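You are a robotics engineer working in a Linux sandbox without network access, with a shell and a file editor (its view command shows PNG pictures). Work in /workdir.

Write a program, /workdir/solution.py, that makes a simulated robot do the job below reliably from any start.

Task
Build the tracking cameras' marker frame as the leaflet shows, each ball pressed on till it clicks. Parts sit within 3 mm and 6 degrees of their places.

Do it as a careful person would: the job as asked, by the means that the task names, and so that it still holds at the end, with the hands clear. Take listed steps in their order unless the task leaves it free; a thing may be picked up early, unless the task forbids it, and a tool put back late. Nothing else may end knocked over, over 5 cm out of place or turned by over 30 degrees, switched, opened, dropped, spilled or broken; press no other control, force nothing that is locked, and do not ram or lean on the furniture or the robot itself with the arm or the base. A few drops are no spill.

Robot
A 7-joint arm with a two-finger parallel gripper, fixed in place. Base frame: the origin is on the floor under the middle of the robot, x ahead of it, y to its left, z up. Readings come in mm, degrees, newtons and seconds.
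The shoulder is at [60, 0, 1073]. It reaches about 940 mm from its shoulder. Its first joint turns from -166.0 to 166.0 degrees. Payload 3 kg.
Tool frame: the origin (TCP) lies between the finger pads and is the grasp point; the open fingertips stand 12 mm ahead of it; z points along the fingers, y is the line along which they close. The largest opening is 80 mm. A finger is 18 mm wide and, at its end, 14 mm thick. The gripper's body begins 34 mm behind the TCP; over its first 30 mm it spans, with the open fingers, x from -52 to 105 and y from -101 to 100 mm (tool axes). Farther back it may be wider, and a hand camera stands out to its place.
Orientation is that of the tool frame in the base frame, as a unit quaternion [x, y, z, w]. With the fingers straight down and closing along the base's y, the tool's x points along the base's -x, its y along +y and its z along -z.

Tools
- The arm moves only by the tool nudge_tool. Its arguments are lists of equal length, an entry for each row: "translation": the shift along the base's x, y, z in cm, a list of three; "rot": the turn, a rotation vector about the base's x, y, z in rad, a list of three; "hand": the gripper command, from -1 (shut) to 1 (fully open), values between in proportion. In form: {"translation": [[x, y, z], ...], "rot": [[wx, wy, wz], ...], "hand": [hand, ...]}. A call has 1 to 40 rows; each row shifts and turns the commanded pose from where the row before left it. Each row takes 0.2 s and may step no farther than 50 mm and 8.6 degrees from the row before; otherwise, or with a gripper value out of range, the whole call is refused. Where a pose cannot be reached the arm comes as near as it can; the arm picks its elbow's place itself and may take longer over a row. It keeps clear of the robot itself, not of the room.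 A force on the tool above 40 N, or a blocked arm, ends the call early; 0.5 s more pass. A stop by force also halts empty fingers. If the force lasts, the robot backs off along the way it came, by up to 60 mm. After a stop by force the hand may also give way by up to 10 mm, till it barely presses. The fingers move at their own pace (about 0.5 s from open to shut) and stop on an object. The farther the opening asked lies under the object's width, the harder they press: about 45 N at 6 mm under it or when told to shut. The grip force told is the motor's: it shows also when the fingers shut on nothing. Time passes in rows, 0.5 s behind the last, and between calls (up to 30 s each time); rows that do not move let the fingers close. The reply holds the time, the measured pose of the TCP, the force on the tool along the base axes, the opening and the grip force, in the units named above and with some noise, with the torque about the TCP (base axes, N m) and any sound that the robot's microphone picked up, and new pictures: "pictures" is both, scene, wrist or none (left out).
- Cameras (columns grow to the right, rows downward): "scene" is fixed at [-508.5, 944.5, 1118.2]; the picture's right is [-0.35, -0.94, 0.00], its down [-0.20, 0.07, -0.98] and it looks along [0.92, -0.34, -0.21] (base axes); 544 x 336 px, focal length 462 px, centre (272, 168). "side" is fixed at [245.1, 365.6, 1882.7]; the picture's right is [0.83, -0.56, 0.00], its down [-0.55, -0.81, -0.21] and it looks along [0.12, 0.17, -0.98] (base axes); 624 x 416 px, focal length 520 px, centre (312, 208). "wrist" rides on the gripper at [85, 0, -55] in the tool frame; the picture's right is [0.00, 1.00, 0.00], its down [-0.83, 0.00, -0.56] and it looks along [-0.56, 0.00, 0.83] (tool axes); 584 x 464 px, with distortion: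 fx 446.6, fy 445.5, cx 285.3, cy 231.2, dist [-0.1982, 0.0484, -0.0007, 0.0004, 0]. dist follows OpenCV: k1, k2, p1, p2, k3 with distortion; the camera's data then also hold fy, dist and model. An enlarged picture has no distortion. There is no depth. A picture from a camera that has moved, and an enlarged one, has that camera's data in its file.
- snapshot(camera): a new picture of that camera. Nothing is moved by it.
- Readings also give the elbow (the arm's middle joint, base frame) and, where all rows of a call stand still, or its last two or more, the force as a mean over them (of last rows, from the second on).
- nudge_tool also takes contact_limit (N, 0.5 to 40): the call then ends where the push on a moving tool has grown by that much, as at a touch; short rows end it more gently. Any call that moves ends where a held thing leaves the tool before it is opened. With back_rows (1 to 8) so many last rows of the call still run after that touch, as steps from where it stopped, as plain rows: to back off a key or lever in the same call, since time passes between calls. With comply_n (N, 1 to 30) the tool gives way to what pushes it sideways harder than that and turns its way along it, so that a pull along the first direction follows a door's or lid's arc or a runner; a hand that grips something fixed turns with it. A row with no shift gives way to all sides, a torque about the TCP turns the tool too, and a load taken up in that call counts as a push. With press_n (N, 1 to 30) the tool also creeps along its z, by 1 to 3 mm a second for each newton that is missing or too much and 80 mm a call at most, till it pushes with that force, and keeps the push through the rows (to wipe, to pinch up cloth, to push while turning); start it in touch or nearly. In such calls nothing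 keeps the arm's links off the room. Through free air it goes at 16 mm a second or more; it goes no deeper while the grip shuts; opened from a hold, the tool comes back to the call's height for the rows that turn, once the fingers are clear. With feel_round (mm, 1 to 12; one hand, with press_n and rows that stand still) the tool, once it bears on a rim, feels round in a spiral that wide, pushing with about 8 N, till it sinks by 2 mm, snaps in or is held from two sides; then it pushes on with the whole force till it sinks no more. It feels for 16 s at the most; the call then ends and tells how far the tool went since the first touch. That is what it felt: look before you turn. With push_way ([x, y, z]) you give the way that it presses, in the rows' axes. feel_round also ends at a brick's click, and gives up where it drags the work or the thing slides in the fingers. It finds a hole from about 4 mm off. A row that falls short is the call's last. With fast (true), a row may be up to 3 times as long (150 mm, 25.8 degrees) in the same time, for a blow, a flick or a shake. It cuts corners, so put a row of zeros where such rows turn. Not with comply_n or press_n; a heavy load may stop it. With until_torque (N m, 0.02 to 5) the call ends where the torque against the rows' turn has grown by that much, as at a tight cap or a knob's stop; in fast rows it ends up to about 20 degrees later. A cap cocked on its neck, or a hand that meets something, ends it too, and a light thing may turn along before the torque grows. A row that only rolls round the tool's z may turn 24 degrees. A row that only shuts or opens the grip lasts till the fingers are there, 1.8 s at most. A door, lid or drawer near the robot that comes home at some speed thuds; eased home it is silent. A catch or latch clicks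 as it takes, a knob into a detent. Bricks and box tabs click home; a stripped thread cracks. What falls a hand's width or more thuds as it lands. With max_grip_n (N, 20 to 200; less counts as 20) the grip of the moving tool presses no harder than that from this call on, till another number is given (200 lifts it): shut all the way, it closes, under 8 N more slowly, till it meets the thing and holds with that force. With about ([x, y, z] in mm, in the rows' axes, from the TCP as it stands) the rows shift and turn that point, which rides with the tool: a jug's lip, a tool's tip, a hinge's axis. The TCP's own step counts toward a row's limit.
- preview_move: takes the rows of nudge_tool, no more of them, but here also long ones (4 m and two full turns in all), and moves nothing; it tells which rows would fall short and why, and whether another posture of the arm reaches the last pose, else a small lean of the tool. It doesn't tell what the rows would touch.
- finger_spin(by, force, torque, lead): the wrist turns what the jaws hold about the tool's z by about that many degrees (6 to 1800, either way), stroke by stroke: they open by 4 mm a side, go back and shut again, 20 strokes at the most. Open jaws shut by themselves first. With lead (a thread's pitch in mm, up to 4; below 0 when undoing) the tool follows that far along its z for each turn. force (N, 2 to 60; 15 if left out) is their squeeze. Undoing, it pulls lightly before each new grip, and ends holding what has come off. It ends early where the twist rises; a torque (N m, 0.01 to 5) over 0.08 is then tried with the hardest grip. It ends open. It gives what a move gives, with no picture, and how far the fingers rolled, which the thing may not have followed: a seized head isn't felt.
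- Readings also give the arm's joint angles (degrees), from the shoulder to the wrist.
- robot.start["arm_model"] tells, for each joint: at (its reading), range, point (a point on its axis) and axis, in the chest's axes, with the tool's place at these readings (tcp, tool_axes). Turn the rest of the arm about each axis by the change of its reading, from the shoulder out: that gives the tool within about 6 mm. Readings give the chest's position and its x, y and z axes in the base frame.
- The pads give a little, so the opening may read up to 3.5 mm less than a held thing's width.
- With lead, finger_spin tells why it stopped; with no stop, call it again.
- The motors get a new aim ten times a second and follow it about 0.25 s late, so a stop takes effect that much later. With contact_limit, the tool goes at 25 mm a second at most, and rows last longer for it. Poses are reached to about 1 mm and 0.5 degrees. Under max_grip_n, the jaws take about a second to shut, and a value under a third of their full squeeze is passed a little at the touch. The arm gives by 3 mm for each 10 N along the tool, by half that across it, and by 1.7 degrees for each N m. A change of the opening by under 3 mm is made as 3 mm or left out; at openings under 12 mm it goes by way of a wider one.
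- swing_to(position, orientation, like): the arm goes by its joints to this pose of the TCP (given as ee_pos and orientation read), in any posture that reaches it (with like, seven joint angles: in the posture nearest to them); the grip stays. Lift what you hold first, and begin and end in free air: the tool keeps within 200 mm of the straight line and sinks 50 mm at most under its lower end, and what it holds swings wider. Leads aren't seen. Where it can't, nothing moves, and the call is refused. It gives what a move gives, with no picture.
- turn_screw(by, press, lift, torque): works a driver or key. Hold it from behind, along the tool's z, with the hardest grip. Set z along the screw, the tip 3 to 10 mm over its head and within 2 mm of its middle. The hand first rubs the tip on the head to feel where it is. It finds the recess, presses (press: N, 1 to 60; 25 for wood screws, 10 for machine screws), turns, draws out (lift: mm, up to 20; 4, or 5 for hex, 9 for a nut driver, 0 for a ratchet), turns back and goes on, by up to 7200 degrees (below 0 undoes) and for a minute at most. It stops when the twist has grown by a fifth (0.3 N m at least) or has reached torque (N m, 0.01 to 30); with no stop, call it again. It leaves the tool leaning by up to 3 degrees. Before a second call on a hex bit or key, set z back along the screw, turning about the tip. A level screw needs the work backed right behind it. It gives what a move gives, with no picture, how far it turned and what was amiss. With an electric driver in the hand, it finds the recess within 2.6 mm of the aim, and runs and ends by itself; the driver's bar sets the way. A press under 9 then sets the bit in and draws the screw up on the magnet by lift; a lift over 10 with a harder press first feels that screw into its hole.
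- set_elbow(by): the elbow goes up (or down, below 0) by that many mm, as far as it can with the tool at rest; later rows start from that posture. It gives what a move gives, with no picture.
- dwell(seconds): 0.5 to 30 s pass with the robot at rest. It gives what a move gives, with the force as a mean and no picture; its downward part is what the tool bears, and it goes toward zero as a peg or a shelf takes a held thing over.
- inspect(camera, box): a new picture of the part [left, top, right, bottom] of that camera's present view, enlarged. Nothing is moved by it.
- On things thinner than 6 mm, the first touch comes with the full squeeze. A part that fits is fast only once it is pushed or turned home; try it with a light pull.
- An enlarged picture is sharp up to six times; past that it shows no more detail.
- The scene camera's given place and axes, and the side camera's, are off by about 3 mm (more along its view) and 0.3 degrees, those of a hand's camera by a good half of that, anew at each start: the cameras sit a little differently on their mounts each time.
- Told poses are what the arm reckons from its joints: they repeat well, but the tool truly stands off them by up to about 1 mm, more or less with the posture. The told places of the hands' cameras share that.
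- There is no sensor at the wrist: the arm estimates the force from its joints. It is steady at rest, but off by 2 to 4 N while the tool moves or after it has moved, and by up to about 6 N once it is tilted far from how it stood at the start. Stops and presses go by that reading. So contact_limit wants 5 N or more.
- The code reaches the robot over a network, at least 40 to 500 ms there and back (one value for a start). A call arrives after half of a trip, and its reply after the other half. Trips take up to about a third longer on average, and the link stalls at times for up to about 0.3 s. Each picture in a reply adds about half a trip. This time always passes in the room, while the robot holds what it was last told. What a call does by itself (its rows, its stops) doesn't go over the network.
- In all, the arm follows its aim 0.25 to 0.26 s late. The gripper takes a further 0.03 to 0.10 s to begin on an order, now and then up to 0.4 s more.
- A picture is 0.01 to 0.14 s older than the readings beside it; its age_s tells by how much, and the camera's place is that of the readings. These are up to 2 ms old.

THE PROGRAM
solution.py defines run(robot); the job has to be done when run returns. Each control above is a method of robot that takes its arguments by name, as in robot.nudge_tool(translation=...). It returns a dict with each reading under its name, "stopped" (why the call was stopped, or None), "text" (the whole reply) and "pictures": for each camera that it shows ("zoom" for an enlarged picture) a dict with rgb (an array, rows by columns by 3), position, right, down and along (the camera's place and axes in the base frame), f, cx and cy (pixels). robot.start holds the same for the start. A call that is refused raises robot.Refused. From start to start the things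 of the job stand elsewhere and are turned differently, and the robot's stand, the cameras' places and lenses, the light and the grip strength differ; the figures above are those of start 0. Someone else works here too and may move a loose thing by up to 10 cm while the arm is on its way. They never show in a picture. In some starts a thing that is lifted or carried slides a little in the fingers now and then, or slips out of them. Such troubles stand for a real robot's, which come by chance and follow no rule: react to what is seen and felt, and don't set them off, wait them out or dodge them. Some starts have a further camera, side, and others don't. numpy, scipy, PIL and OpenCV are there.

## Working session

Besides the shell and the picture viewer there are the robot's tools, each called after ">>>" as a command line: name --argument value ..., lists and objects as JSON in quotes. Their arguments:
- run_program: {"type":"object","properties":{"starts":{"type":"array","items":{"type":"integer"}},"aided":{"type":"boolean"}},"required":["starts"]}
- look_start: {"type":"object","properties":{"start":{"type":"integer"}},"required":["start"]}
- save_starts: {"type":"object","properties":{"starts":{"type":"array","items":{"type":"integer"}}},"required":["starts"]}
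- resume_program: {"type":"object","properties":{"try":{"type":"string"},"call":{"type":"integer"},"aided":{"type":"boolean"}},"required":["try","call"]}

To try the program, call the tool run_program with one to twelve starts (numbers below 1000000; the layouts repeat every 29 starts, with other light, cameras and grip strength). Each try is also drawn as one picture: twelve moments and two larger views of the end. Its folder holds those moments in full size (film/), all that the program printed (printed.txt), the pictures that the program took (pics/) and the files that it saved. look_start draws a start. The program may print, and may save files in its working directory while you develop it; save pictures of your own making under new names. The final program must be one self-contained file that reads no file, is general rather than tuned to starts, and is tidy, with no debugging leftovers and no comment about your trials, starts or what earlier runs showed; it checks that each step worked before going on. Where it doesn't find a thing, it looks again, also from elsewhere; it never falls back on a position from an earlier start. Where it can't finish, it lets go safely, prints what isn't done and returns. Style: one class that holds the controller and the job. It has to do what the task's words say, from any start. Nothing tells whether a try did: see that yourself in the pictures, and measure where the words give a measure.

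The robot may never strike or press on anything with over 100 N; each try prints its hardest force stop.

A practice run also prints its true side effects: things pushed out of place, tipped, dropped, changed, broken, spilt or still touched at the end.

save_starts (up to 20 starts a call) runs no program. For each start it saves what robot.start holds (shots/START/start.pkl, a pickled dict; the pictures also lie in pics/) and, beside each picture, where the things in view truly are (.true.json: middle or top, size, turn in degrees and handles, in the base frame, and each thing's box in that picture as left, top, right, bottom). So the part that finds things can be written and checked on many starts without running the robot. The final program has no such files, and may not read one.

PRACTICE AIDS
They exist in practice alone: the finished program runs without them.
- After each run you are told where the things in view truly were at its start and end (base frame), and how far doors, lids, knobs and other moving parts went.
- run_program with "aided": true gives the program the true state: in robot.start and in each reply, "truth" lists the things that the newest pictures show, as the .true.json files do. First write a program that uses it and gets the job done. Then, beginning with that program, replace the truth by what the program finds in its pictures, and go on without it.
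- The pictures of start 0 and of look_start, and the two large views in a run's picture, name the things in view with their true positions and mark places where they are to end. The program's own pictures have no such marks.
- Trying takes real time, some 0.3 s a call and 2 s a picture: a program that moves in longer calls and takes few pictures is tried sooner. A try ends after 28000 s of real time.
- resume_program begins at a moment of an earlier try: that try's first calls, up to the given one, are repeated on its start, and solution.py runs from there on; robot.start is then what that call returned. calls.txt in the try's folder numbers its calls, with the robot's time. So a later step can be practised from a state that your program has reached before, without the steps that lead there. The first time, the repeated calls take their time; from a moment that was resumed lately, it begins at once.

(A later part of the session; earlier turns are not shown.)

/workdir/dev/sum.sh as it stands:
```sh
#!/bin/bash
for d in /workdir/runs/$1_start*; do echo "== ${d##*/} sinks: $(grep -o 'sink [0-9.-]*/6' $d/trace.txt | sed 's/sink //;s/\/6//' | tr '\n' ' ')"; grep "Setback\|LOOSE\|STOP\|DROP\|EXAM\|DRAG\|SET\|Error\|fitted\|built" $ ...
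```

View /workdir/runs/029_start93/film.png

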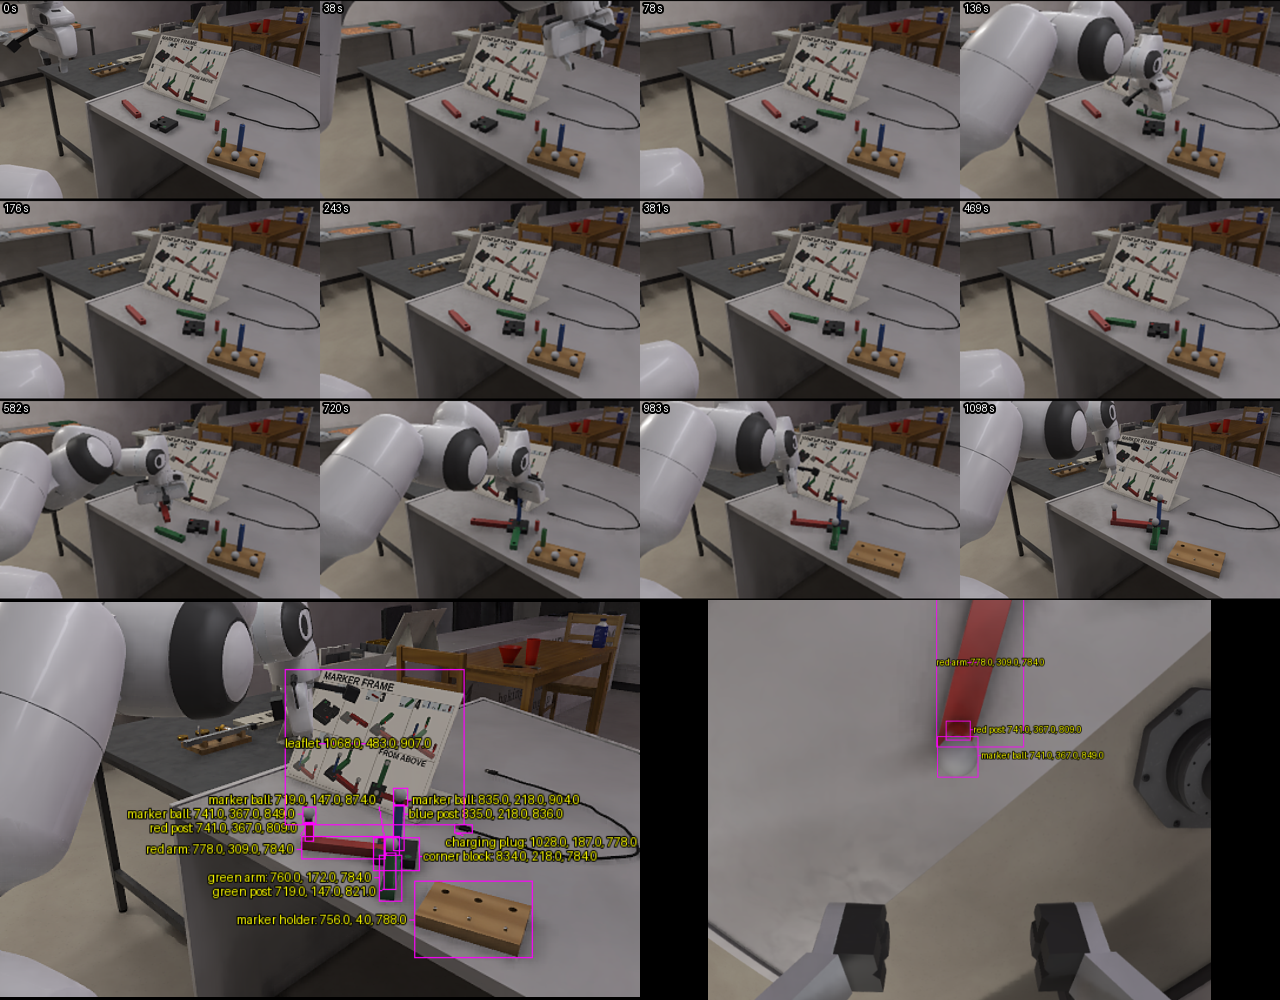

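```bash
cd /workdir && tail -52 runs/029_start93/trace.txt | cut -c1-200; grep -n "p6[5-9]\]\|p70\]\|p71\]" runs/029_start89/trace.txt | cut -c1-220
```

```text
[884 p113]    grip first ball d [-0.01  0.01  0.  ] [-0.14  0.   -0.  ] tcp [ 0.3   0.35 18.81] 
[884 p113]    loc blue post 1 d [0.26 0.1  0.  ] -0.00 sup 1.00 z 4.00
[885 p114]    grip first ball d [ 0.04 -0.04  0.  ] [-0.14  0.    0.  ] tcp [ 0.26  0.35 18.81] 
[885 p114]    loc blue post 1 d [-0.05  0.44  0.  ] -0.00 sup 1.00 z 4.00
[896 p114]    sink 6.9/6.0 lag 0.2 F [-0.9, 0.0, 1.9] drift [ 0.1 -0.2] from [-0.18 -0.08 -0.2 ] [-0.15  0.12  0.05]
[905 p114]    home True over -0.3 [-3.2, 0.8, 16.2] snap
[910 p115]    loc first ball 1 d [ 0.06 -0.07  0.  ] 0.00 sup 0.85 z 115.00
[910 p115] TAKE ('second ball',) () cost 0.6 cpu 0.0 grip [ 0.   0.  18.5] tilt 10 [727.4   -6.16] -58 -> [717.59 146.85] -59
[914 p116]    loc second ball 1 d [-1.16  0.8   0.  ] -0.00 sup 0.99 z 22.00
[920 p117]    loc second ball 1 d [-0.27  0.02  0.  ] 0.00 sup 0.97 z 22.00
[923 p117]    width 22.5 F [0.5, 1.0, 1.1] q [   1   39    0  104  -16   33 -108]
[930 p117]    rows True 15 z 74/146 dq [-4.  0.  4. -0. -3.  1.  2.]
[931 p118]    grip second ball d [-0.27 -0.76  0.  ] [ 0.06  0.   -0.  ] tcp [-0.22  0.2  18.8 ] 
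[931 p118]    loc green post 1 d [-0.28  0.41  0.  ] 0.00 sup 1.00 z 4.00
[933 p119]    grip second ball d [ 0.   -0.03 -0.  ] [ 0.14  0.   -0.  ] tcp [-0.23  0.27 18.8 ] 
[933 p119]    loc green post 1 d [-0.13 -0.11  0.  ] 0.00 sup 1.00 z 4.00
[935 p120]    grip second ball d [ 0.01  0.   -0.  ] [0.08 0.   0.  ] tcp [-0.23  0.3  18.8 ] 
[935 p120]    loc green post 1 d [0.03 0.09 0.  ] 0.00 sup 1.00 z 4.00
[947 p120]    sink 6.0/6.0 lag 0.1 F [-2.8, -0.4, 0.6] drift [-0.2 -0.1] from [ 0.01 -0.03 -0.2 ] [ 0.15  0.05 -0.01]
[953 p120]    home True over 0.2 [-5.5, -1.8, 12.1] snap
[958 p121]    loc second ball 1 d [0.16 0.28 0.  ] -0.00 sup 0.89 z 85.00
[958 p121] TAKE ('third ball',) () cost 0.9 cpu 0.0 grip [ 0.   0.  18.5] tilt 10 [712.06  46.62] -58 -> [741.75 367.62] -44
[961 p122]    loc third ball 1 d [-1.3   0.31  0.  ] -0.00 sup 1.00 z 22.00
[968 p123]    loc third ball 1 d [0.07 0.2  0.  ] 0.00 sup 0.97 z 22.00
[971 p123]    width 22.7 F [-1.1, -1.5, -1.3] q [   6   37    0  106  -16   33 -103]
[983 p123]    rows True 26 z 86/134 dq [-5.  0.  8.  0. -7.  1.  3.]
[984 p124]    grip third ball d [-0.99 -0.14 -0.  ] [ 0.02  0.   -0.  ] tcp [ 0.51  0.26 18.9 ] 
[984 p124]    loc red post 1 d [-0.25  0.88  0.  ] 0.00 sup 1.00 z 4.00
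[986 p125]    grip third ball d [-0.01 -0.06  0.  ] [-0.13  0.    0.  ] tcp [ 0.52  0.28 18.9 ] 
[986 p125]    loc red post 1 d [0.   0.08 0.  ] 0.00 sup 1.00 z 4.00
[987 p126]    grip third ball d [ 0.   -0.02  0.  ] [-0.07  0.   -0.  ] tcp [ 0.52  0.29 18.9 ] 
[987 p126]    loc red post 1 d [0.15 0.06 0.  ] 0.00 sup 1.00 z 4.00
[1004 p126]    sink 3.1/6.0 lag 1.9 F [-1.0, 0.8, 3.2] drift [0.4 0.5] from [-0.13 -0.18  0.1 ] [ 0.23  0.28 -0.26]
[1006 p127]    grip third ball d [ 0.03 -0.01  0.  ] [-0.03  0.    0.  ] tcp [ 0.48  0.29 18.9 ] 
[1006 p127]    loc red post 1 d [-0.1  -0.12  0.  ] 0.00 sup 1.00 z 4.00
[1022 p127]    sink 2.6/6.0 lag 1.9 F [-1.1, 1.3, 4.2] drift [0.  0.4] from [ 0.42  0.2  -0.4 ] [ 0.2   0.28 -0.26]
[1024 p128]    grip third ball d [ 0.03  0.07 -0.  ] [0.19 0.   0.  ] tcp [ 0.46  0.28 18.9 ] 
[1024 p128]    loc red post 1 d [ 0.1  -0.05  0.  ] 0.00 sup 1.00 z 4.00
[1031 p128]    sink 2.5/6.0 lag 1.8 F [-0.7, 0.2, 3.6] drift [-0.2  0.3] from [ 0.18 -0.02 -0.4 ] [ 0.39  0.28 -0.27]
[1033 p129]    grip third ball d [ 0.03 -0.03 -0.  ] [ 0.01  0.   -0.  ] tcp [ 0.42  0.31 18.9 ] 
[1033 p129]    loc red post 1 d [ 0.1 -0.1  0. ] 0.00 sup 1.00 z 4.00
[1044 p129]    sink 3.1/6.0 lag 2.3 F [-1.8, -0.1, 4.3] drift [-0.1  0.6] from [-0.09 -0.16  0.2 ] [ 0.4   0.29 -0.27]
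[1046 p130]    grip third ball d [ 0.03  0.02 -0.  ] [ 0.03  0.   -0.  ] tcp [ 0.39  0.3  18.9 ] 
[1046 p130]    loc red post 1 d [-0.2   0.07  0.  ] 0.00 sup 1.00 z 4.00
[1063 p130]    sink 2.6/6.0 lag 2.0 F [-1.2, 0.5, 3.8] drift [-0.2  0.7] from [ 0.38 -0.24 -0.3 ] [ 0.43  0.29 -0.27]
[1065 p131]    grip third ball d [ 0.04 -0.02  0.  ] [-0.08  0.    0.  ] tcp [ 0.35  0.3  18.9 ] 
[1065 p131]    loc red post 1 d [ 0.1  -0.09  0.  ] 0.00 sup 1.00 z 4.00
[1083 p131]    sink 6.0/6.0 lag 0.1 F [-1.6, 0.9, 0.8] drift [0.1 0.4] from [-0.19 -0.27 -0.6 ] [ 0.35  0.3  -0.27]
[1091 p131]    home True over -0.1 [-3.2, -1.2, 16.9] snap
[1096 p132]    loc third ball 1 d [0.43 0.1  0.  ] -0.00 sup 0.93 z 60.00
The frame is built.
cpu 176
106:[536 p65]    grip second ball d [-0.03 -0.01  0.  ] [-0.07  0.01  0.  ] tcp [ 0.62  0.05 19.65] 
107:[536 p65]    loc green post 1 d [-0.07  0.06  0.  ] 0.00 sup 1.00 z 4.00
108:[538 p66]    grip second ball d [-0.    0.01  0.  ] [-0.13  0.01 -0.  ] tcp [ 0.62 -0.01 19.65] 
109:[538 p66]    loc green post 1 d [ 0.16 -0.13  0.  ] -0.00 sup 1.00 z 4.00
110:[545 p66]    sink 6.7/6.0 lag -0.0 F [0.5, -1.0, 0.7] drift [0. 0.] from [-0.16 -0.12 -0.3 ] [-0.18  0.1  -0.14]
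111:[550 p66]    home True over -0.4 [-0.3, -3.0, 13.1] snap
112:[555 p67]    loc second ball 1 d [ 0.21 -0.21  0.  ] 0.00 sup 0.96 z 85.00
113:[571 p70] EXAM third ball [612.01 184.72 812.63] yaw -0 tilt 0 cpu 3 TRUE ((0, 0, 0),)
114:[571 p70] TAKE ('third ball',) () cost 0.8 cpu 0.0 grip [ 0.   0.  18.5] tilt 10 [612.01 184.72] -120 -> [365.27 599.43] -122
115:[580 p71]    loc third ball 1 d [ 0.17 -0.16  0.  ] -0.00 sup 1.00 z 22.00
```

>>> run_program --starts '[99,100,101,102,103,104,105,106,107,108,109,110]'

```text
start 99: the program ran to its end; ended at 589 s after 410 calls; force stops 0; side effects: none; picture: runs/030_start99/film.png
truly, at the start (base frame, mm): corner block middle [500.0, 427.0, 784.0], turned -162.0 degrees; red arm middle [356.0, 614.0, 784.0], turned -128.0 degrees; green arm middle [253.0, 754.0, 784.0], turned 91.0 degrees; green post middle [713.0, 438.0, 823.0], turned -64.0 degrees; blue post middle [737.0, 389.0, 838.0], turned -64.0 degrees; red post middle [479.0, 608.0, 805.0], turned -117.0 degrees; marker ball middle [708.0, 313.0, 811.0], turned -64.0 degrees; marker ball middle [683.0, 362.0, 811.0], turned -64.0 degrees; marker ball middle [659.0, 411.0, 811.0], turned -64.0 degrees
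truly, at the end (base frame, mm): corner block middle [418.0, 470.0, 784.0], turned -49.0 degrees; red arm middle [488.0, 389.0, 784.0], turned -49.0 degrees; green arm middle [484.0, 527.0, 784.0], turned 41.0 degrees; green post middle [521.0, 559.0, 821.0], turned -79.0 degrees; blue post middle [417.0, 470.0, 836.0], turned -64.0 degrees; red post middle [532.0, 336.0, 809.0], turned -151.0 degrees; marker ball middle [521.0, 559.0, 874.0], turned -64.0 degrees; marker ball middle [532.0, 336.0, 849.0], turned -49.0 degrees; marker ball middle [417.0, 470.0, 904.0], turned -49.0 degrees; marker holder middle [710.0, 375.0, 788.0], turned -64.0 degrees; charging plug middle [594.0, 718.0, 778.0], turned 141.0 degrees
The frame is built.
cpu 83

start 100: the program ran to its end; ended at 936 s after 597 calls; force stops 0; side effects: none; picture: runs/030_start100/film.png
truly, at the start (base frame, mm): corner block middle [501.0, 402.0, 784.0], turned 86.0 degrees; red arm middle [236.0, 609.0, 784.0], turned -58.0 degrees; green arm middle [407.0, 574.0, 784.0], turned -11.0 degrees; green post middle [633.0, 387.0, 823.0], turned -46.0 degrees; blue post middle [671.0, 347.0, 838.0], turned -46.0 degrees; red post middle [616.0, 188.0, 805.0], turned 66.0 degrees; marker ball middle [666.0, 266.0, 811.0], turned -46.0 degrees; marker ball middle [627.0, 306.0, 811.0], turned -46.0 degrees; marker ball middle [589.0, 345.0, 811.0], turned -46.0 degrees
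truly, at the end (base frame, mm): corner block middle [458.0, 372.0, 784.0], turned 58.0 degrees; red arm middle [515.0, 462.0, 784.0], turned 58.0 degrees; green arm middle [385.0, 418.0, 784.0], turned 148.0 degrees; green post middle [343.0, 444.0, 821.0], turned -46.0 degrees; blue post middle [458.0, 371.0, 836.0], turned -47.0 degrees; red post middle [551.0, 520.0, 809.0], turned 63.0 degrees; marker ball middle [458.0, 371.0, 904.0], turned -48.0 degrees; marker ball middle [551.0, 520.0, 849.0], turned -47.0 degrees; marker ball middle [343.0, 444.0, 874.0], turned -85.0 degrees; charging plug middle [595.0, 647.0, 778.0], turned 141.0 degrees; marker holder middle [649.0, 326.0, 788.0], turned -46.0 degrees; leaflet middle [418.0, 829.0, 907.0], turned -41.0 degrees; black charging lead middle [828.0, 675.0, 777.0]
Setback: the red arm has left the fingers.
Setback: the red arm has left the fingers.
Setback: the fingers did not get down to the block.
Setback: the second ball cannot be seen between the fingers.
Setback: the second ball cannot be seen between the fingers.
The frame is built.
cpu 217

start 101: the program ran to its end; ended at 898 s after 529 calls; force stops 0; side effects: none; picture: runs/030_start101/film.png
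truly, at the start (base frame, mm): corner block middle [366.0, 633.0, 784.0], turned -70.0 degrees; red arm middle [112.0, 780.0, 784.0], turned -30.0 degrees; green arm middle [391.0, 771.0, 784.0], turned -43.0 degrees; green post middle [482.0, 492.0, 823.0], turned -27.0 degrees; blue post middle [531.0, 466.0, 838.0], turned -27.0 degrees; red post middle [621.0, 514.0, 805.0], turned -129.0 degrees; marker ball middle [552.0, 388.0, 811.0], turned -27.0 degrees; marker ball middle [503.0, 413.0, 811.0], turned -27.0 degrees; marker ball middle [455.0, 438.0, 811.0], turned -27.0 degrees; marker holder middle [517.0, 440.0, 788.0], turned -27.0 degrees
truly, at the end (base frame, mm): corner block middle [409.0, 642.0, 784.0], turned 170.0 degrees; red arm middle [303.0, 660.0, 784.0], turned 170.0 degrees; green arm middle [394.0, 557.0, 784.0], turned -100.0 degrees; green post middle [385.0, 508.0, 821.0], turned -40.0 degrees; blue post middle [408.0, 642.0, 836.0], turned -25.0 degrees; red post middle [235.0, 672.0, 809.0], turned -124.0 degrees; marker ball middle [235.0, 672.0, 849.0], turned -23.0 degrees; marker ball middle [408.0, 642.0, 904.0], turned -25.0 degrees; marker ball middle [385.0, 508.0, 874.0], turned -25.0 degrees; charging plug middle [524.0, 789.0, 778.0], turned 141.0 degrees; leaflet middle [364.0, 1028.0, 907.0], turned -46.0 degrees; marker holder middle [517.0, 440.0, 788.0], turned -27.0 degrees
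Setback: the green arm is not where it was.
The frame is built.
cpu 179

start 102: the program ran to its end; ended at 1203 s after 765 calls; force stops 2, the hardest at 42 N; side effects: none; picture: runs/030_start102/film.png
truly, at the start (base frame, mm): corner block middle [391.0, 605.0, 784.0], turned 20.0 degrees; red arm middle [111.0, 745.0, 784.0], turned 149.0 degrees; green arm middle [215.0, 572.0, 784.0], turned -70.0 degrees; green post middle [453.0, 489.0, 823.0], turned -28.0 degrees; blue post middle [501.0, 463.0, 838.0], turned -28.0 degrees; red post middle [313.0, 568.0, 805.0], turned 83.0 degrees; marker ball middle [522.0, 385.0, 811.0], turned -28.0 degrees; marker ball middle [473.0, 410.0, 811.0], turned -28.0 degrees; marker ball middle [425.0, 436.0, 811.0], turned -28.0 degrees; marker holder middle [487.0, 437.0, 788.0], turned -28.0 degrees
truly, at the end (base frame, mm): corner block middle [271.0, 707.0, 784.0], turned 170.0 degrees; red arm middle [165.0, 725.0, 784.0], turned 171.0 degrees; green arm middle [255.0, 621.0, 784.0], turned -100.0 degrees; green post middle [246.0, 574.0, 821.0], turned -41.0 degrees; blue post middle [271.0, 707.0, 836.0], turned -87.0 degrees; red post middle [97.0, 737.0, 809.0], turned 103.0 degrees; marker ball middle [97.0, 737.0, 849.0], turned 5.0 degrees; marker ball middle [271.0, 707.0, 904.0], turned -25.0 degrees; marker ball middle [246.0, 574.0, 874.0], turned -25.0 degrees; leaflet middle [296.0, 976.0, 907.0], turned -33.0 degrees; charging plug middle [453.0, 718.0, 778.0], turned 141.0 degrees
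Setback: the blue post does not go into the block.
Setback: the blue post has left the fingers.
The frame is built.
cpu 222

start 103: the program ran to its end; ended at 856 s after 481 calls; force stops 0; side effects: none; picture: runs/030_start103/film.png
truly, at the start (base frame, mm): corner block middle [413.0, 653.0, 784.0], turned 134.0 degrees; red arm middle [50.0, 430.0, 784.0], turned 7.0 degrees; green arm middle [99.0, 627.0, 784.0], turned -1.0 degrees; green post middle [484.0, 492.0, 823.0], turned 7.0 degrees; blue post middle [539.0, 498.0, 838.0], turned 7.0 degrees; red post middle [615.0, 624.0, 805.0], turned -107.0 degrees; marker ball middle [601.0, 445.0, 811.0], turned 7.0 degrees; marker ball middle [546.0, 439.0, 811.0], turned 7.0 degrees; marker ball middle [491.0, 432.0, 811.0], turned 7.0 degrees; marker holder middle [542.0, 469.0, 788.0], turned 7.0 degrees
truly, at the end (base frame, mm): corner block middle [373.0, 594.0, 784.0], turned 164.0 degrees; red arm middle [270.0, 623.0, 784.0], turned 164.0 degrees; green arm middle [350.0, 510.0, 784.0], turned -106.0 degrees; green post middle [336.0, 462.0, 821.0], turned 15.0 degrees; blue post middle [373.0, 594.0, 836.0], turned 0.0 degrees; red post middle [204.0, 642.0, 809.0], turned -107.0 degrees; marker ball middle [336.0, 462.0, 874.0], turned -1.0 degrees; marker ball middle [204.0, 642.0, 849.0], turned 14.0 degrees; marker ball middle [373.0, 594.0, 904.0], turned -1.0 degrees; charging plug middle [313.0, 728.0, 778.0], turned -174.0 degrees; leaflet middle [25.0, 800.0, 907.0], turned 7.0 degrees; black charging lead middle [458.0, 912.0, 777.0]; marker holder middle [542.0, 468.0, 788.0], turned 7.0 degrees
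Setback: the green arm is not where it was.
The frame is built.
cpu 99

start 104: the program ran to its end; ended at 1317 s after 542 calls; force stops 0; side effects: none; picture: runs/030_start104/film.png
truly, at the start (base frame, mm): corner block middle [485.0, 531.0, 784.0], turned -81.0 degrees; red arm middle [191.0, 707.0, 784.0], turned -169.0 degrees; green arm middle [410.0, 646.0, 784.0], turned 141.0 degrees; green post middle [630.0, 305.0, 823.0], turned -59.0 degrees; blue post middle [659.0, 258.0, 838.0], turned -59.0 degrees; red post middle [609.0, 566.0, 805.0], turned -47.0 degrees; marker ball middle [635.0, 180.0, 811.0], turned -59.0 degrees; marker ball middle [607.0, 227.0, 811.0], turned -59.0 degrees; marker ball middle [579.0, 275.0, 811.0], turned -59.0 degrees
truly, at the end (base frame, mm): corner block middle [393.0, 488.0, 784.0], turned -44.0 degrees; red arm middle [334.0, 683.0, 787.0], turned -148.0 degrees; green arm middle [394.0, 615.0, 784.0], turned 140.0 degrees; green post middle [630.0, 305.0, 823.0], turned -59.0 degrees; blue post middle [659.0, 258.0, 838.0], turned -59.0 degrees; red post middle [609.0, 566.0, 805.0], turned -47.0 degrees; marker ball middle [635.0, 180.0, 811.0], turned -59.0 degrees; marker ball middle [607.0, 227.0, 811.0], turned -59.0 degrees; marker ball middle [579.0, 275.0, 811.0], turned -59.0 degrees; leaflet middle [444.0, 867.0, 907.0], turned -53.0 degrees; charging plug middle [595.0, 647.0, 778.0], turned 141.0 degrees
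Setback: the red arm cannot be seen between the fingers.
Setback: the red arm cannot be seen between the fingers.
Setback: the red arm cannot be made out.
Setback: the red arm cannot be made out.
Setback: the red arm cannot be made out.
Setback: the red arm cannot be made out.
Setback: the red arm cannot be made out.
Setback: the red arm cannot be made out.
Setback: not in sight: red arm.
Setback: the red arm cannot be made out.
Setback: the red arm cannot be made out.
Setback: the red arm cannot be made out.
Setback: the red arm cannot be made out.
Setback: the red arm cannot be made out.
Setback: the red arm cannot be made out.
Setback: the red arm cannot be made out.
Setback: the red arm cannot be made out.
Not fitted: red arm, green arm, blue post, green post, red post, first ball, second ball, third ball.
cpu 577

start 105: the program ran to its end; ended at 695 s after 428 calls; force stops 0; side effects: none; picture: runs/030_start105/film.png
truly, at the start (base frame, mm): corner block middle [419.0, 571.0, 784.0], turned 119.0 degrees; red arm middle [309.0, 726.0, 784.0], turned -67.0 degrees; green arm middle [261.0, 626.0, 784.0], turned -42.0 degrees; green post middle [545.0, 491.0, 823.0], turned -50.0 degrees; blue post middle [580.0, 448.0, 838.0], turned -50.0 degrees; red post middle [429.0, 313.0, 805.0], turned -120.0 degrees; marker ball middle [570.0, 368.0, 811.0], turned -50.0 degrees; marker ball middle [534.0, 410.0, 811.0], turned -50.0 degrees; marker ball middle [499.0, 452.0, 811.0], turned -50.0 degrees; marker holder middle [557.0, 429.0, 788.0], turned -50.0 degrees; charging plug middle [524.0, 647.0, 778.0], turned 141.0 degrees
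truly, at the end (base frame, mm): corner block middle [344.0, 471.0, 784.0], turned 80.0 degrees; red arm middle [362.0, 577.0, 784.0], turned 80.0 degrees; green arm middle [258.0, 486.0, 784.0], turned 170.0 degrees; green post middle [210.0, 495.0, 821.0], turned -40.0 degrees; blue post middle [344.0, 472.0, 836.0], turned -54.0 degrees; red post middle [373.0, 646.0, 809.0], turned -115.0 degrees; marker ball middle [373.0, 646.0, 849.0], turned -25.0 degrees; marker ball middle [210.0, 495.0, 874.0], turned -25.0 degrees; marker ball middle [344.0, 472.0, 904.0], turned -39.0 degrees; charging plug middle [524.0, 647.0, 778.0], turned 141.0 degrees; leaflet middle [386.0, 910.0, 907.0], turned -50.0 degrees; marker holder middle [557.0, 429.0, 788.0], turned -50.0 degrees
The frame is built.
cpu 99

start 106: the program ran to its end; ended at 656 s after 402 calls; force stops 0; side effects: none; picture: runs/030_start106/film.png
truly, at the start (base frame, mm): corner block middle [247.0, 740.0, 784.0], turned 79.0 degrees; red arm middle [419.0, 541.0, 784.0], turned 36.0 degrees; green arm middle [350.0, 631.0, 784.0], turned 25.0 degrees; green post middle [600.0, 409.0, 823.0], turned -22.0 degrees; blue post middle [651.0, 389.0, 838.0], turned -22.0 degrees; red post middle [606.0, 614.0, 805.0], turned 110.0 degrees; marker ball middle [680.0, 313.0, 811.0], turned -22.0 degrees; marker ball middle [629.0, 333.0, 811.0], turned -22.0 degrees; marker ball middle [578.0, 354.0, 811.0], turned -22.0 degrees; marker holder middle [640.0, 361.0, 788.0], turned -22.0 degrees
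truly, at the end (base frame, mm): corner block middle [306.0, 717.0, 784.0], turned 165.0 degrees; red arm middle [202.0, 746.0, 784.0], turned 165.0 degrees; green arm middle [283.0, 634.0, 784.0], turned -105.0 degrees; green post middle [270.0, 586.0, 821.0], turned -15.0 degrees; blue post middle [306.0, 717.0, 836.0], turned -15.0 degrees; red post middle [136.0, 764.0, 809.0], turned 35.0 degrees; marker ball middle [270.0, 586.0, 874.0], turned -15.0 degrees; marker ball middle [136.0, 764.0, 849.0], turned -60.0 degrees; marker ball middle [306.0, 717.0, 904.0], turned -16.0 degrees; leaflet middle [456.0, 875.0, 907.0], turned -54.0 degrees
The frame is built.
cpu 70

start 107: the program ran to its end; ended at 797 s after 505 calls; force stops 0; side effects: none; picture: runs/030_start107/film.png
truly, at the start (base frame, mm): corner block middle [343.0, 591.0, 784.0], turned 52.0 degrees; red arm middle [104.0, 724.0, 784.0], turned 104.0 degrees; green arm middle [275.0, 777.0, 784.0], turned 127.0 degrees; green post middle [583.0, 475.0, 823.0], turned -22.0 degrees; blue post middle [634.0, 455.0, 838.0], turned -22.0 degrees; red post middle [455.0, 624.0, 805.0], turned 180.0 degrees; marker ball middle [663.0, 378.0, 811.0], turned -22.0 degrees; marker ball middle [612.0, 399.0, 811.0], turned -22.0 degrees; marker ball middle [561.0, 420.0, 811.0], turned -22.0 degrees
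truly, at the end (base frame, mm): corner block middle [367.0, 606.0, 784.0], turned 150.0 degrees; red arm middle [274.0, 659.0, 784.0], turned 151.0 degrees; green arm middle [324.0, 531.0, 784.0], turned -120.0 degrees; green post middle [300.0, 488.0, 821.0], turned -30.0 degrees; blue post middle [367.0, 606.0, 836.0], turned -15.0 degrees; red post middle [214.0, 692.0, 809.0], turned -178.0 degrees; marker ball middle [214.0, 692.0, 849.0], turned -14.0 degrees; marker ball middle [300.0, 488.0, 874.0], turned -30.0 degrees; marker ball middle [367.0, 606.0, 904.0], turned -30.0 degrees; leaflet middle [331.0, 947.0, 907.0], turned -45.0 degrees; charging plug middle [524.0, 718.0, 778.0], turned 141.0 degrees
The frame is built.
cpu 126

start 108: the program ran to its end; ended at 891 s after 506 calls; force stops 0; side effects: none; picture: runs/030_start108/film.png
truly, at the start (base frame, mm): corner block middle [377.0, 353.0, 784.0], turned -103.0 degrees; red arm middle [91.0, 702.0, 784.0], turned 96.0 degrees; green arm middle [288.0, 569.0, 784.0], turned -163.0 degrees; green post middle [624.0, 367.0, 823.0], turned -53.0 degrees; blue post middle [657.0, 323.0, 838.0], turned -53.0 degrees; red post middle [465.0, 405.0, 805.0], turned 30.0 degrees; marker ball middle [642.0, 243.0, 811.0], turned -53.0 degrees; marker ball middle [609.0, 287.0, 811.0], turned -53.0 degrees; marker ball middle [576.0, 331.0, 811.0], turned -53.0 degrees
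truly, at the end (base frame, mm): corner block middle [356.0, 452.0, 784.0], turned 14.0 degrees; red arm middle [460.0, 479.0, 784.0], turned 14.0 degrees; green arm middle [334.0, 536.0, 784.0], turned 104.0 degrees; green post middle [323.0, 583.0, 821.0], turned -63.0 degrees; blue post middle [356.0, 452.0, 836.0], turned -60.0 degrees; red post middle [526.0, 496.0, 809.0], turned 30.0 degrees; marker ball middle [526.0, 496.0, 849.0], turned -40.0 degrees; marker ball middle [356.0, 452.0, 904.0], turned -60.0 degrees; marker ball middle [323.0, 583.0, 874.0], turned -31.0 degrees; charging plug middle [524.0, 648.0, 778.0], turned 141.0 degrees; marker holder middle [634.0, 326.0, 788.0], turned -40.0 degrees; black charging lead middle [757.0, 675.0, 777.0]; leaflet middle [354.0, 860.0, 907.0], turned -56.0 degrees
Setback: the green post has left the fingers.
Setback: the third ball is not where it was.
The frame is built.
cpu 124

start 109: the program ran to its end; ended at 632 s after 438 calls; force stops 0; side effects: none; picture: runs/030_start109/film.png
truly, at the start (base frame, mm): corner block middle [383.0, 493.0, 784.0], turned -177.0 degrees; red arm middle [211.0, 663.0, 784.0], turned -42.0 degrees; green arm middle [290.0, 762.0, 784.0], turned 134.0 degrees; green post middle [560.0, 405.0, 823.0], turned -67.0 degrees; blue post middle [581.0, 354.0, 838.0], turned -67.0 degrees; red post middle [638.0, 198.0, 805.0], turned 148.0 degrees; marker ball middle [548.0, 280.0, 811.0], turned -67.0 degrees; marker ball middle [526.0, 331.0, 811.0], turned -67.0 degrees; marker ball middle [505.0, 381.0, 811.0], turned -67.0 degrees; marker holder middle [554.0, 343.0, 788.0], turned -67.0 degrees
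truly, at the end (base frame, mm): corner block middle [382.0, 573.0, 784.0], turned 168.0 degrees; red arm middle [278.0, 596.0, 784.0], turned 168.0 degrees; green arm middle [363.0, 488.0, 784.0], turned -102.0 degrees; green post middle [352.0, 440.0, 821.0], turned -71.0 degrees; blue post middle [383.0, 573.0, 836.0], turned -71.0 degrees; red post middle [211.0, 610.0, 809.0], turned 151.0 degrees; marker ball middle [352.0, 440.0, 874.0], turned -71.0 degrees; marker ball middle [383.0, 573.0, 904.0], turned -87.0 degrees; marker ball middle [211.0, 610.0, 849.0], turned -69.0 degrees; leaflet middle [378.0, 936.0, 907.0], turned -54.0 degrees; charging plug middle [559.0, 683.0, 778.0], turned 141.0 degrees
The frame is built.
cpu 89

start 110: the program ran to its end; ended at 549 s after 422 calls; force stops 0; side effects: none; picture: runs/030_start110/film.png
truly, at the start (base frame, mm): corner block middle [606.0, 431.0, 784.0], turned 98.0 degrees; red arm middle [252.0, 639.0, 784.0], turned 112.0 degrees; green arm middle [324.0, 700.0, 784.0], turned -29.0 degrees; green post middle [755.0, 351.0, 823.0], turned -43.0 degrees; blue post middle [795.0, 313.0, 838.0], turned -43.0 degrees; red post middle [635.0, 247.0, 805.0], turned 73.0 degrees; marker ball middle [795.0, 232.0, 811.0], turned -43.0 degrees; marker ball middle [754.0, 270.0, 811.0], turned -43.0 degrees; marker ball middle [714.0, 307.0, 811.0], turned -43.0 degrees
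truly, at the end (base frame, mm): corner block middle [606.0, 452.0, 784.0], turned 127.0 degrees; red arm middle [541.0, 537.0, 784.0], turned 127.0 degrees; green arm middle [537.0, 399.0, 784.0], turned -143.0 degrees; green post middle [498.0, 370.0, 821.0], turned -53.0 degrees; blue post middle [606.0, 452.0, 836.0], turned -38.0 degrees; red post middle [500.0, 592.0, 809.0], turned 66.0 degrees; marker ball middle [606.0, 452.0, 904.0], turned -68.0 degrees; marker ball middle [500.0, 592.0, 849.0], turned -53.0 degrees; marker ball middle [498.0, 370.0, 874.0], turned -53.0 degrees; charging plug middle [665.0, 647.0, 778.0], turned 141.0 degrees; leaflet middle [506.0, 862.0, 907.0], turned -36.0 degrees
The frame is built.
cpu 64
```

```bash
cd /workdir; dev/sum.sh 030 150 12
```

```text
== 030_start100 sinks: 6.7 6.3 6.1 7.0 7.0 6.2 6.1 6.1 
[128 p24] DROP red arm at [193.31 679.27 810.4 ] from (array([228., 622., 790.]), 124.9) ['stopped in row 1: the held thing left the tool; the command
Setback: the red arm has left the fingers.
[196 p35] EXAM red arm [235.09 611.69 783.86] yaw -59 tilt 0 cpu 4 TRUE ((0, 0, 0),)
[216 p37] DROP red arm at [193.57 682.73 811.27] from (array([227., 626., 789.]), 213.8) ['stopped in row 1: the held thing left the tool; the command
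Setback: the red arm has left the fingers.
[272 p46]    STOP stopped in row 24: the force on the tool changed by as much as was asked; the commanded pose now lies on the row's line, as far alon
Setback: the fingers did not get down to the block.
[393 p60] EXAM red arm [245.13 620.37 783.86] yaw -61 tilt 0 cpu 6 TRUE ((0, 0, 0),)
[429 p63]    grip red arm d [-2.34 -1.01 -8.92] [0.03 4.92 0.18] tcp [65.83 -0.01 30.72] LOOSE
Setback: the second ball cannot be seen between the fingers.
Setback: the second ball cannot be seen between the fingers.
[823 p111] EXAM second ball [267.16 543.4  789.33] yaw -0 tilt 0 cpu 5 TRUE ((0, 0, 0),)
== 030_start101 sinks: 6.2 6.3 6.3 6.9 7.3 6.1 6.5 6.1 
[154 p25] DRAG green arm
[288 p37] SET [234.01 613.83 774.33] False
Setback: the green arm is not where it was.
[424 p56] EXAM green arm [332.25 537.81 784.33] yaw -41 tilt 0 cpu 13 TRUE ((0, 0, 0),)
[827 p95] EXAM third ball [551.49 388.49 811.8 ] yaw -0 tilt 0 cpu 5 TRUE ((0, 0, 0),)
The frame is built.
== 030_start102 sinks: 7.4 4.4 0.1 1.0 0.0 0.9 0.5 0.2 0.0 0.0 0.3 0.2 0.7 0.2 0.4 7.0 6.1 6.9 7.0 6.8 6.0 
[274 p40]    grip blue post d [ 32.16  -3.11 -13.05] [ -0.86 -16.49  -0.02] tcp [ -2.2    0.72 106.99] LOOSE
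[277 p41]    grip blue post d [ 0.27 -0.15 -5.63] [-0.17 -0.06 -0.  ] tcp [ -2.35   0.53 112.62] LOOSE
[278 p42]    grip blue post d [0.74 0.07 1.14] [ 0.03 -0.34 -0.  ] tcp [ -2.42   0.52 111.49] LOOSE
[292 p42]    STOP stopped in row 1: the force on the tool passed its limit at 42 N (the readings are from after the stop); the commanded pose is now t
[298 p43]    grip blue post d [ 1.2  -0.83  2.43] [-0.51 -0.8  -0.  ] tcp [ -2.09   0.38 109.11] LOOSE
[306 p43]    STOP stopped in row 1: the force on the tool passed its limit at 41 N (the readings are from after the stop); the commanded pose is now t
[319 p44]    grip blue post d [1.43 1.   3.53] [-0.04 -0.7   0.  ] tcp [ -2.23  -0.68 105.61] LOOSE
[339 p45]    grip blue post d [-29.95   0.3    5.24] [ 1.16 18.39  0.04] tcp [ -5.36   1.1  103.99] LOOSE
Setback: the blue post does not go into the block.
[498 p55] SET [412.76 626.99 775.01] False
[555 p66] EXAM blue post [356.71 634.41 783.41] yaw 174 tilt 90 cpu 10 TRUE ((0, 0, 0),)
[625 p69] SET [547.56 542.97 783.41] True
== 030_start103 sinks: 7.3 3.2 7.0 6.1 6.2 6.1 6.4 6.0 6.5 
Setback: the green arm is not where it was.
[262 p38]    grip red arm d [-0.1   0.33  1.23] [-0.02  0.49  0.01] tcp [66.19 -0.45 14.97] LOOSE
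[317 p44] EXAM green arm [136.76 548.8  784.27] yaw 6 tilt 0 cpu 6 TRUE ((0, 0, 0),)
The frame is built.
== 030_start104 sinks: 
[145 p25] DRAG green arm
Setback: the red arm cannot be seen between the fingers.
Setback: the red arm cannot be seen between the fingers.
Setback: the red arm cannot be made out.
Setback: the red arm cannot be made out.
Setback: the red arm cannot be made out.
Setback: the red arm cannot be made out.
Setback: the red arm cannot be made out.
Setback: the red arm cannot be made out.
Setback: not in sight: red arm.
Setback: the red arm cannot be made out.
Setback: the red arm cannot be made out.
== 030_start105 sinks: 7.0 6.2 6.0 6.9 6.2 6.4 6.3 6.7 
[209 p28] SET [137.64 722.64 775.13] False
The frame is built.
== 030_start106 sinks: 7.3 6.4 7.2 6.0 6.7 6.4 6.0 6.6 
The frame is built.
== 030_start107 sinks: 6.1 6.4 6.3 3.2 6.6 6.6 6.1 6.6 6.7 
[161 p25] SET [496.61 564.68 775.11] False
[209 p28] DRAG green arm
[326 p41]    grip red arm d [-0.68 -0.06  2.41] [0.04 3.62 0.13] tcp [42.09 -0.52 15.86] LOOSE
The frame is built.
== 030_start108 sinks: 7.6 6.3 6.0 6.3 6.8 6.3 6.7 6.4 
[162 p25] SET [567.17 445.99 775.11] False
[437 p48] DROP green post at [581.26 399.47 821.41] from (array([624., 367., 840.]), 430.5) ['stopped in row 6: the held thing left the tool; the comm
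Setback: the green post has left the fingers.
[488 p59] EXAM green post [610.93 384.6  824.61] yaw -40 tilt 0 cpu 7 TRUE ((0, 0, 0),)
Setback: the third ball is not where it was.
[822 p95] EXAM third ball [656.6  267.95 812.59] yaw -0 tilt 0 cpu 4 TRUE ((0, 0, 0),)
The frame is built.
== 030_start109 sinks: 6.0 2.8 7.3 6.3 6.3 6.5 6.5 6.0 6.7 
[138 p25] DRAG green arm
[228 p37]    grip red arm d [-0.14  0.63  1.37] [-0.    4.6  -0.03] tcp [65.14 -0.47 20.08] LOOSE
The frame is built.
== 030_start110 sinks: 6.3 6.1 6.5 6.6 6.7 7.0 7.0 6.0 
The frame is built.
== 030_start99 sinks: 6.4 7.7 6.4 6.0 6.0 6.7 6.0 6.5 
The frame is built.
```

```bash
cd /workdir && head -40 runs/030_start104/trace.txt | cut -c1-230; cat dev/sh.py
```

```text
[19 p8] SURVEY cpu 12.3 table 768.2 ll364,814,0 hh638,243,0 bb488,533,0 ra274,727,0 ga462,611,-0 bp664,258,6 gp633,307,6 rp615,569,0 fb637,181,22 sb582,275,22 tb611,227,22
[61 p14] CALIB table 775.28 sup 0.94 mount [ 1.35 -0.98 -2.45] [ 0.01  0.03 -0.  ]
[82 p22] SURVEY cpu 3.6 table 775.3 ll367,819,0 hh633,243,0 bb484,530,0 ra271,723,0 ga459,607,-0 bp658,258,6 gp631,306,6 rp609,567,0 fb634,180,22 sb578,274,22 tb609,229,22
[82 p22] SITE () () cost 11.6 cpu 27.4 grip [25.46 25.46 15.  ] tilt 0 [484.09 530.31] -81 -> [384.09 510.31] -66
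[82 p22] TAKE ('block',) () cost 11.6 cpu 0.0 grip [25.46 25.46 15.  ] tilt 0 [484.09 530.31] -81 -> [384.09 510.31] -66
[122 p23]    loc block 1 d [-0.12  1.15  0.  ] -0.02 sup 0.95 z 0.00
[129 p24]    loc block 1 d [0.24 0.4  0.  ] -0.02 sup 0.84 z 0.00
[132 p24]    width 46.0 F [1.9, 1.6, 0.7] q [ 46  45   3  94  -3  40 -94]
[145 p25]    loc block 1 d [-0.62  0.13  0.  ] -3.01 sup 0.95 z 0.00
[145 p25] PARK ('green arm',) () cost inf cpu 0.8 grip [32.  0. 16.] tilt -10 [459.07 606.79] 141 -> [439.07 606.79] 161
[145 p25] DRAG green arm
[145 p25] TAKE ('green arm',) () cost 0.2 cpu 0.0 grip [62.05 -3.63 33.07] tilt 20 [459.07 606.79] 141 -> [440.02 571.61] 141
[150 p26]    loc green arm 1 d [-0.21 -0.63  0.  ] 0.11 sup 0.97 z -0.00
[161 p26]    sink 5.0/12.0 lag 2.2 F [1.0, -0.9, 4.8] drift [0.1 0.2]
[186 p34] SURVEY cpu 2.3 table 775.3 ll360,812,0 hh633,243,0 bb383,511,0 ra271,723,0 ga442,576,-0 bp659,259,6 gp630,306,6 rp608,567,0 fb634,180,22 sb579,274,22 tb606,228,22
[186 p34] SITE () () cost 4.2 cpu 15.2 grip [25.46 25.46 15.  ] tilt 0 [382.65 511.21] -68 -> [382.65 511.21] -68
[186 p34] TAKE ('red arm',) () cost 0.6 cpu 0.0 grip [54.  0. 16.] tilt 10 [271.38 722.55] -169 -> [391.59 488.61] -68
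[217 p35]    loc red arm 1 d [-0.3   0.41  0.  ] -0.00 sup 0.99 z 0.00
[224 p36]    loc red arm 1 d [ -5.4  -10.77   0.  ] 2.22 sup 0.47 z 0.00
[227 p36]    width 26.0 F [0.2, -1.1, -0.1] q [  77   53    2   80  -16   44 -101]
[242 p36]    rows True 29 z 27/75 dq [-4. -1.  5. -0. -3. -2.  2.]
Setback: the red arm cannot be seen between the fingers.
[248 p37] PARK ('red arm',) (0,) cost 7.3 cpu 0.6 grip [55.6  0.  16. ] tilt 10 [391.64 488.27] -68 -> [331.64 668.27] -148
[264 p37]    rows True 34 z 39/112 dq [-1. -0.  1.  1. -1. -0.  1.]
Setback: the red arm cannot be seen between the fingers.
[273 p38]    sink 15.4/250.0 lag 3.0 F [0.0, -0.1, 5.3] drift [-0.64 -0.63]
[299 p46] SURVEY cpu 11.0 table 775.3 ll361,812,0 hh634,244,0 bb392,488,0 ra267,632,24 ga441,575,-0 bp659,259,6 gp630,306,6 rp610,566,0 fb634,181,22 sb579,274,22 tb609,229,22
[299 p46] SITE () () cost 4.2 cpu 25.0 grip [25.46 25.46 15.  ] tilt 0 [392.3  487.54] -44 -> [392.3  487.54] -44
Setback: the red arm cannot be made out.
[374 p57] SURVEY cpu 6.2 table 775.3 ll359,808,0 hh633,244,0 bb392,488,0 ra265,637,7 ga440,576,-0 bp659,259,6 gp629,307,6 rp609,566,0 fb634,180,22 sb579,274,22 tb609,230,22
[374 p57] SITE () () cost 4.3 cpu 25.0 grip [25.46 25.46 15.  ] tilt 0 [392.17 487.73] -44 -> [392.17 487.73] -44
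Setback: the red arm cannot be made out.
[448 p68] SURVEY cpu 7.7 table 775.3 ll362,812,0 hh634,243,0 bb392,487,0 ra402,732,-0 ga441,575,-0 bp659,259,6 gp631,306,6 rp608,567,0 fb634,180,22 sb579,274,22 tb607,228,22
[448 p68] SITE () () cost 4.8 cpu 23.8 grip [25.46 25.46 15.  ] tilt 0 [391.9  487.37] -44 -> [391.9  487.37] -44
Setback: the red arm cannot be made out.
[522 p79] SURVEY cpu 7.4 table 775.3 ll360,811,0 hh633,244,0 bb392,487,0 ra265,638,4 ga441,575,-0 bp659,259,6 gp630,307,6 rp609,566,0 fb634,181,22 sb579,274,22 tb606,228,22
[522 p79] SITE () () cost 4.3 cpu 22.2 grip [25.46 25.46 15.  ] tilt 0 [391.97 487.48] -44 -> [391.97 487.48] -44
Setback: the red arm cannot be made out.
[596 p90] SURVEY cpu 6.2 table 775.3 ll361,811,0 hh634,244,0 bb392,488,0 ra267,633,24 ga441,575,-0 bp659,258,6 gp630,306,6 rp609,566,0 fb634,180,22 sb578,274,22 tb606,228,22
[596 p90] SITE () () cost 4.2 cpu 20.7 grip [25.46 25.46 15.  ] tilt 0 [392.4  487.98] -44 -> [392.4  487.98] -44
from off import *
# sh.py run idx... : overlays of the notes (or of all parts with 'a')
L=runlog(sys.argv[1]);ims=[]
for a in sys.argv[2:]:
    i=int(a.rstrip('an'));e=L[i-1];v=vw(e)
    items=[] if a.endswith('n') else [(n,p) for n,p in e['parts'].items() if n!='leaflet'] if a.endswith('a') else [(x[1],x[2]) for x in e['notes']]
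    im=show(v,items,e['parts']);cv2.putText(im,str(i),(10,30),0,1,(255,0,255),2);ims.append(im)
mont(ims,'/workdir/tmp/a.png',3,0.75)
```

```bash
cd /workdir/dev && python sh.py 030_start104 35 36 37a 47a 48a 49a
```

```text
(no output)
```

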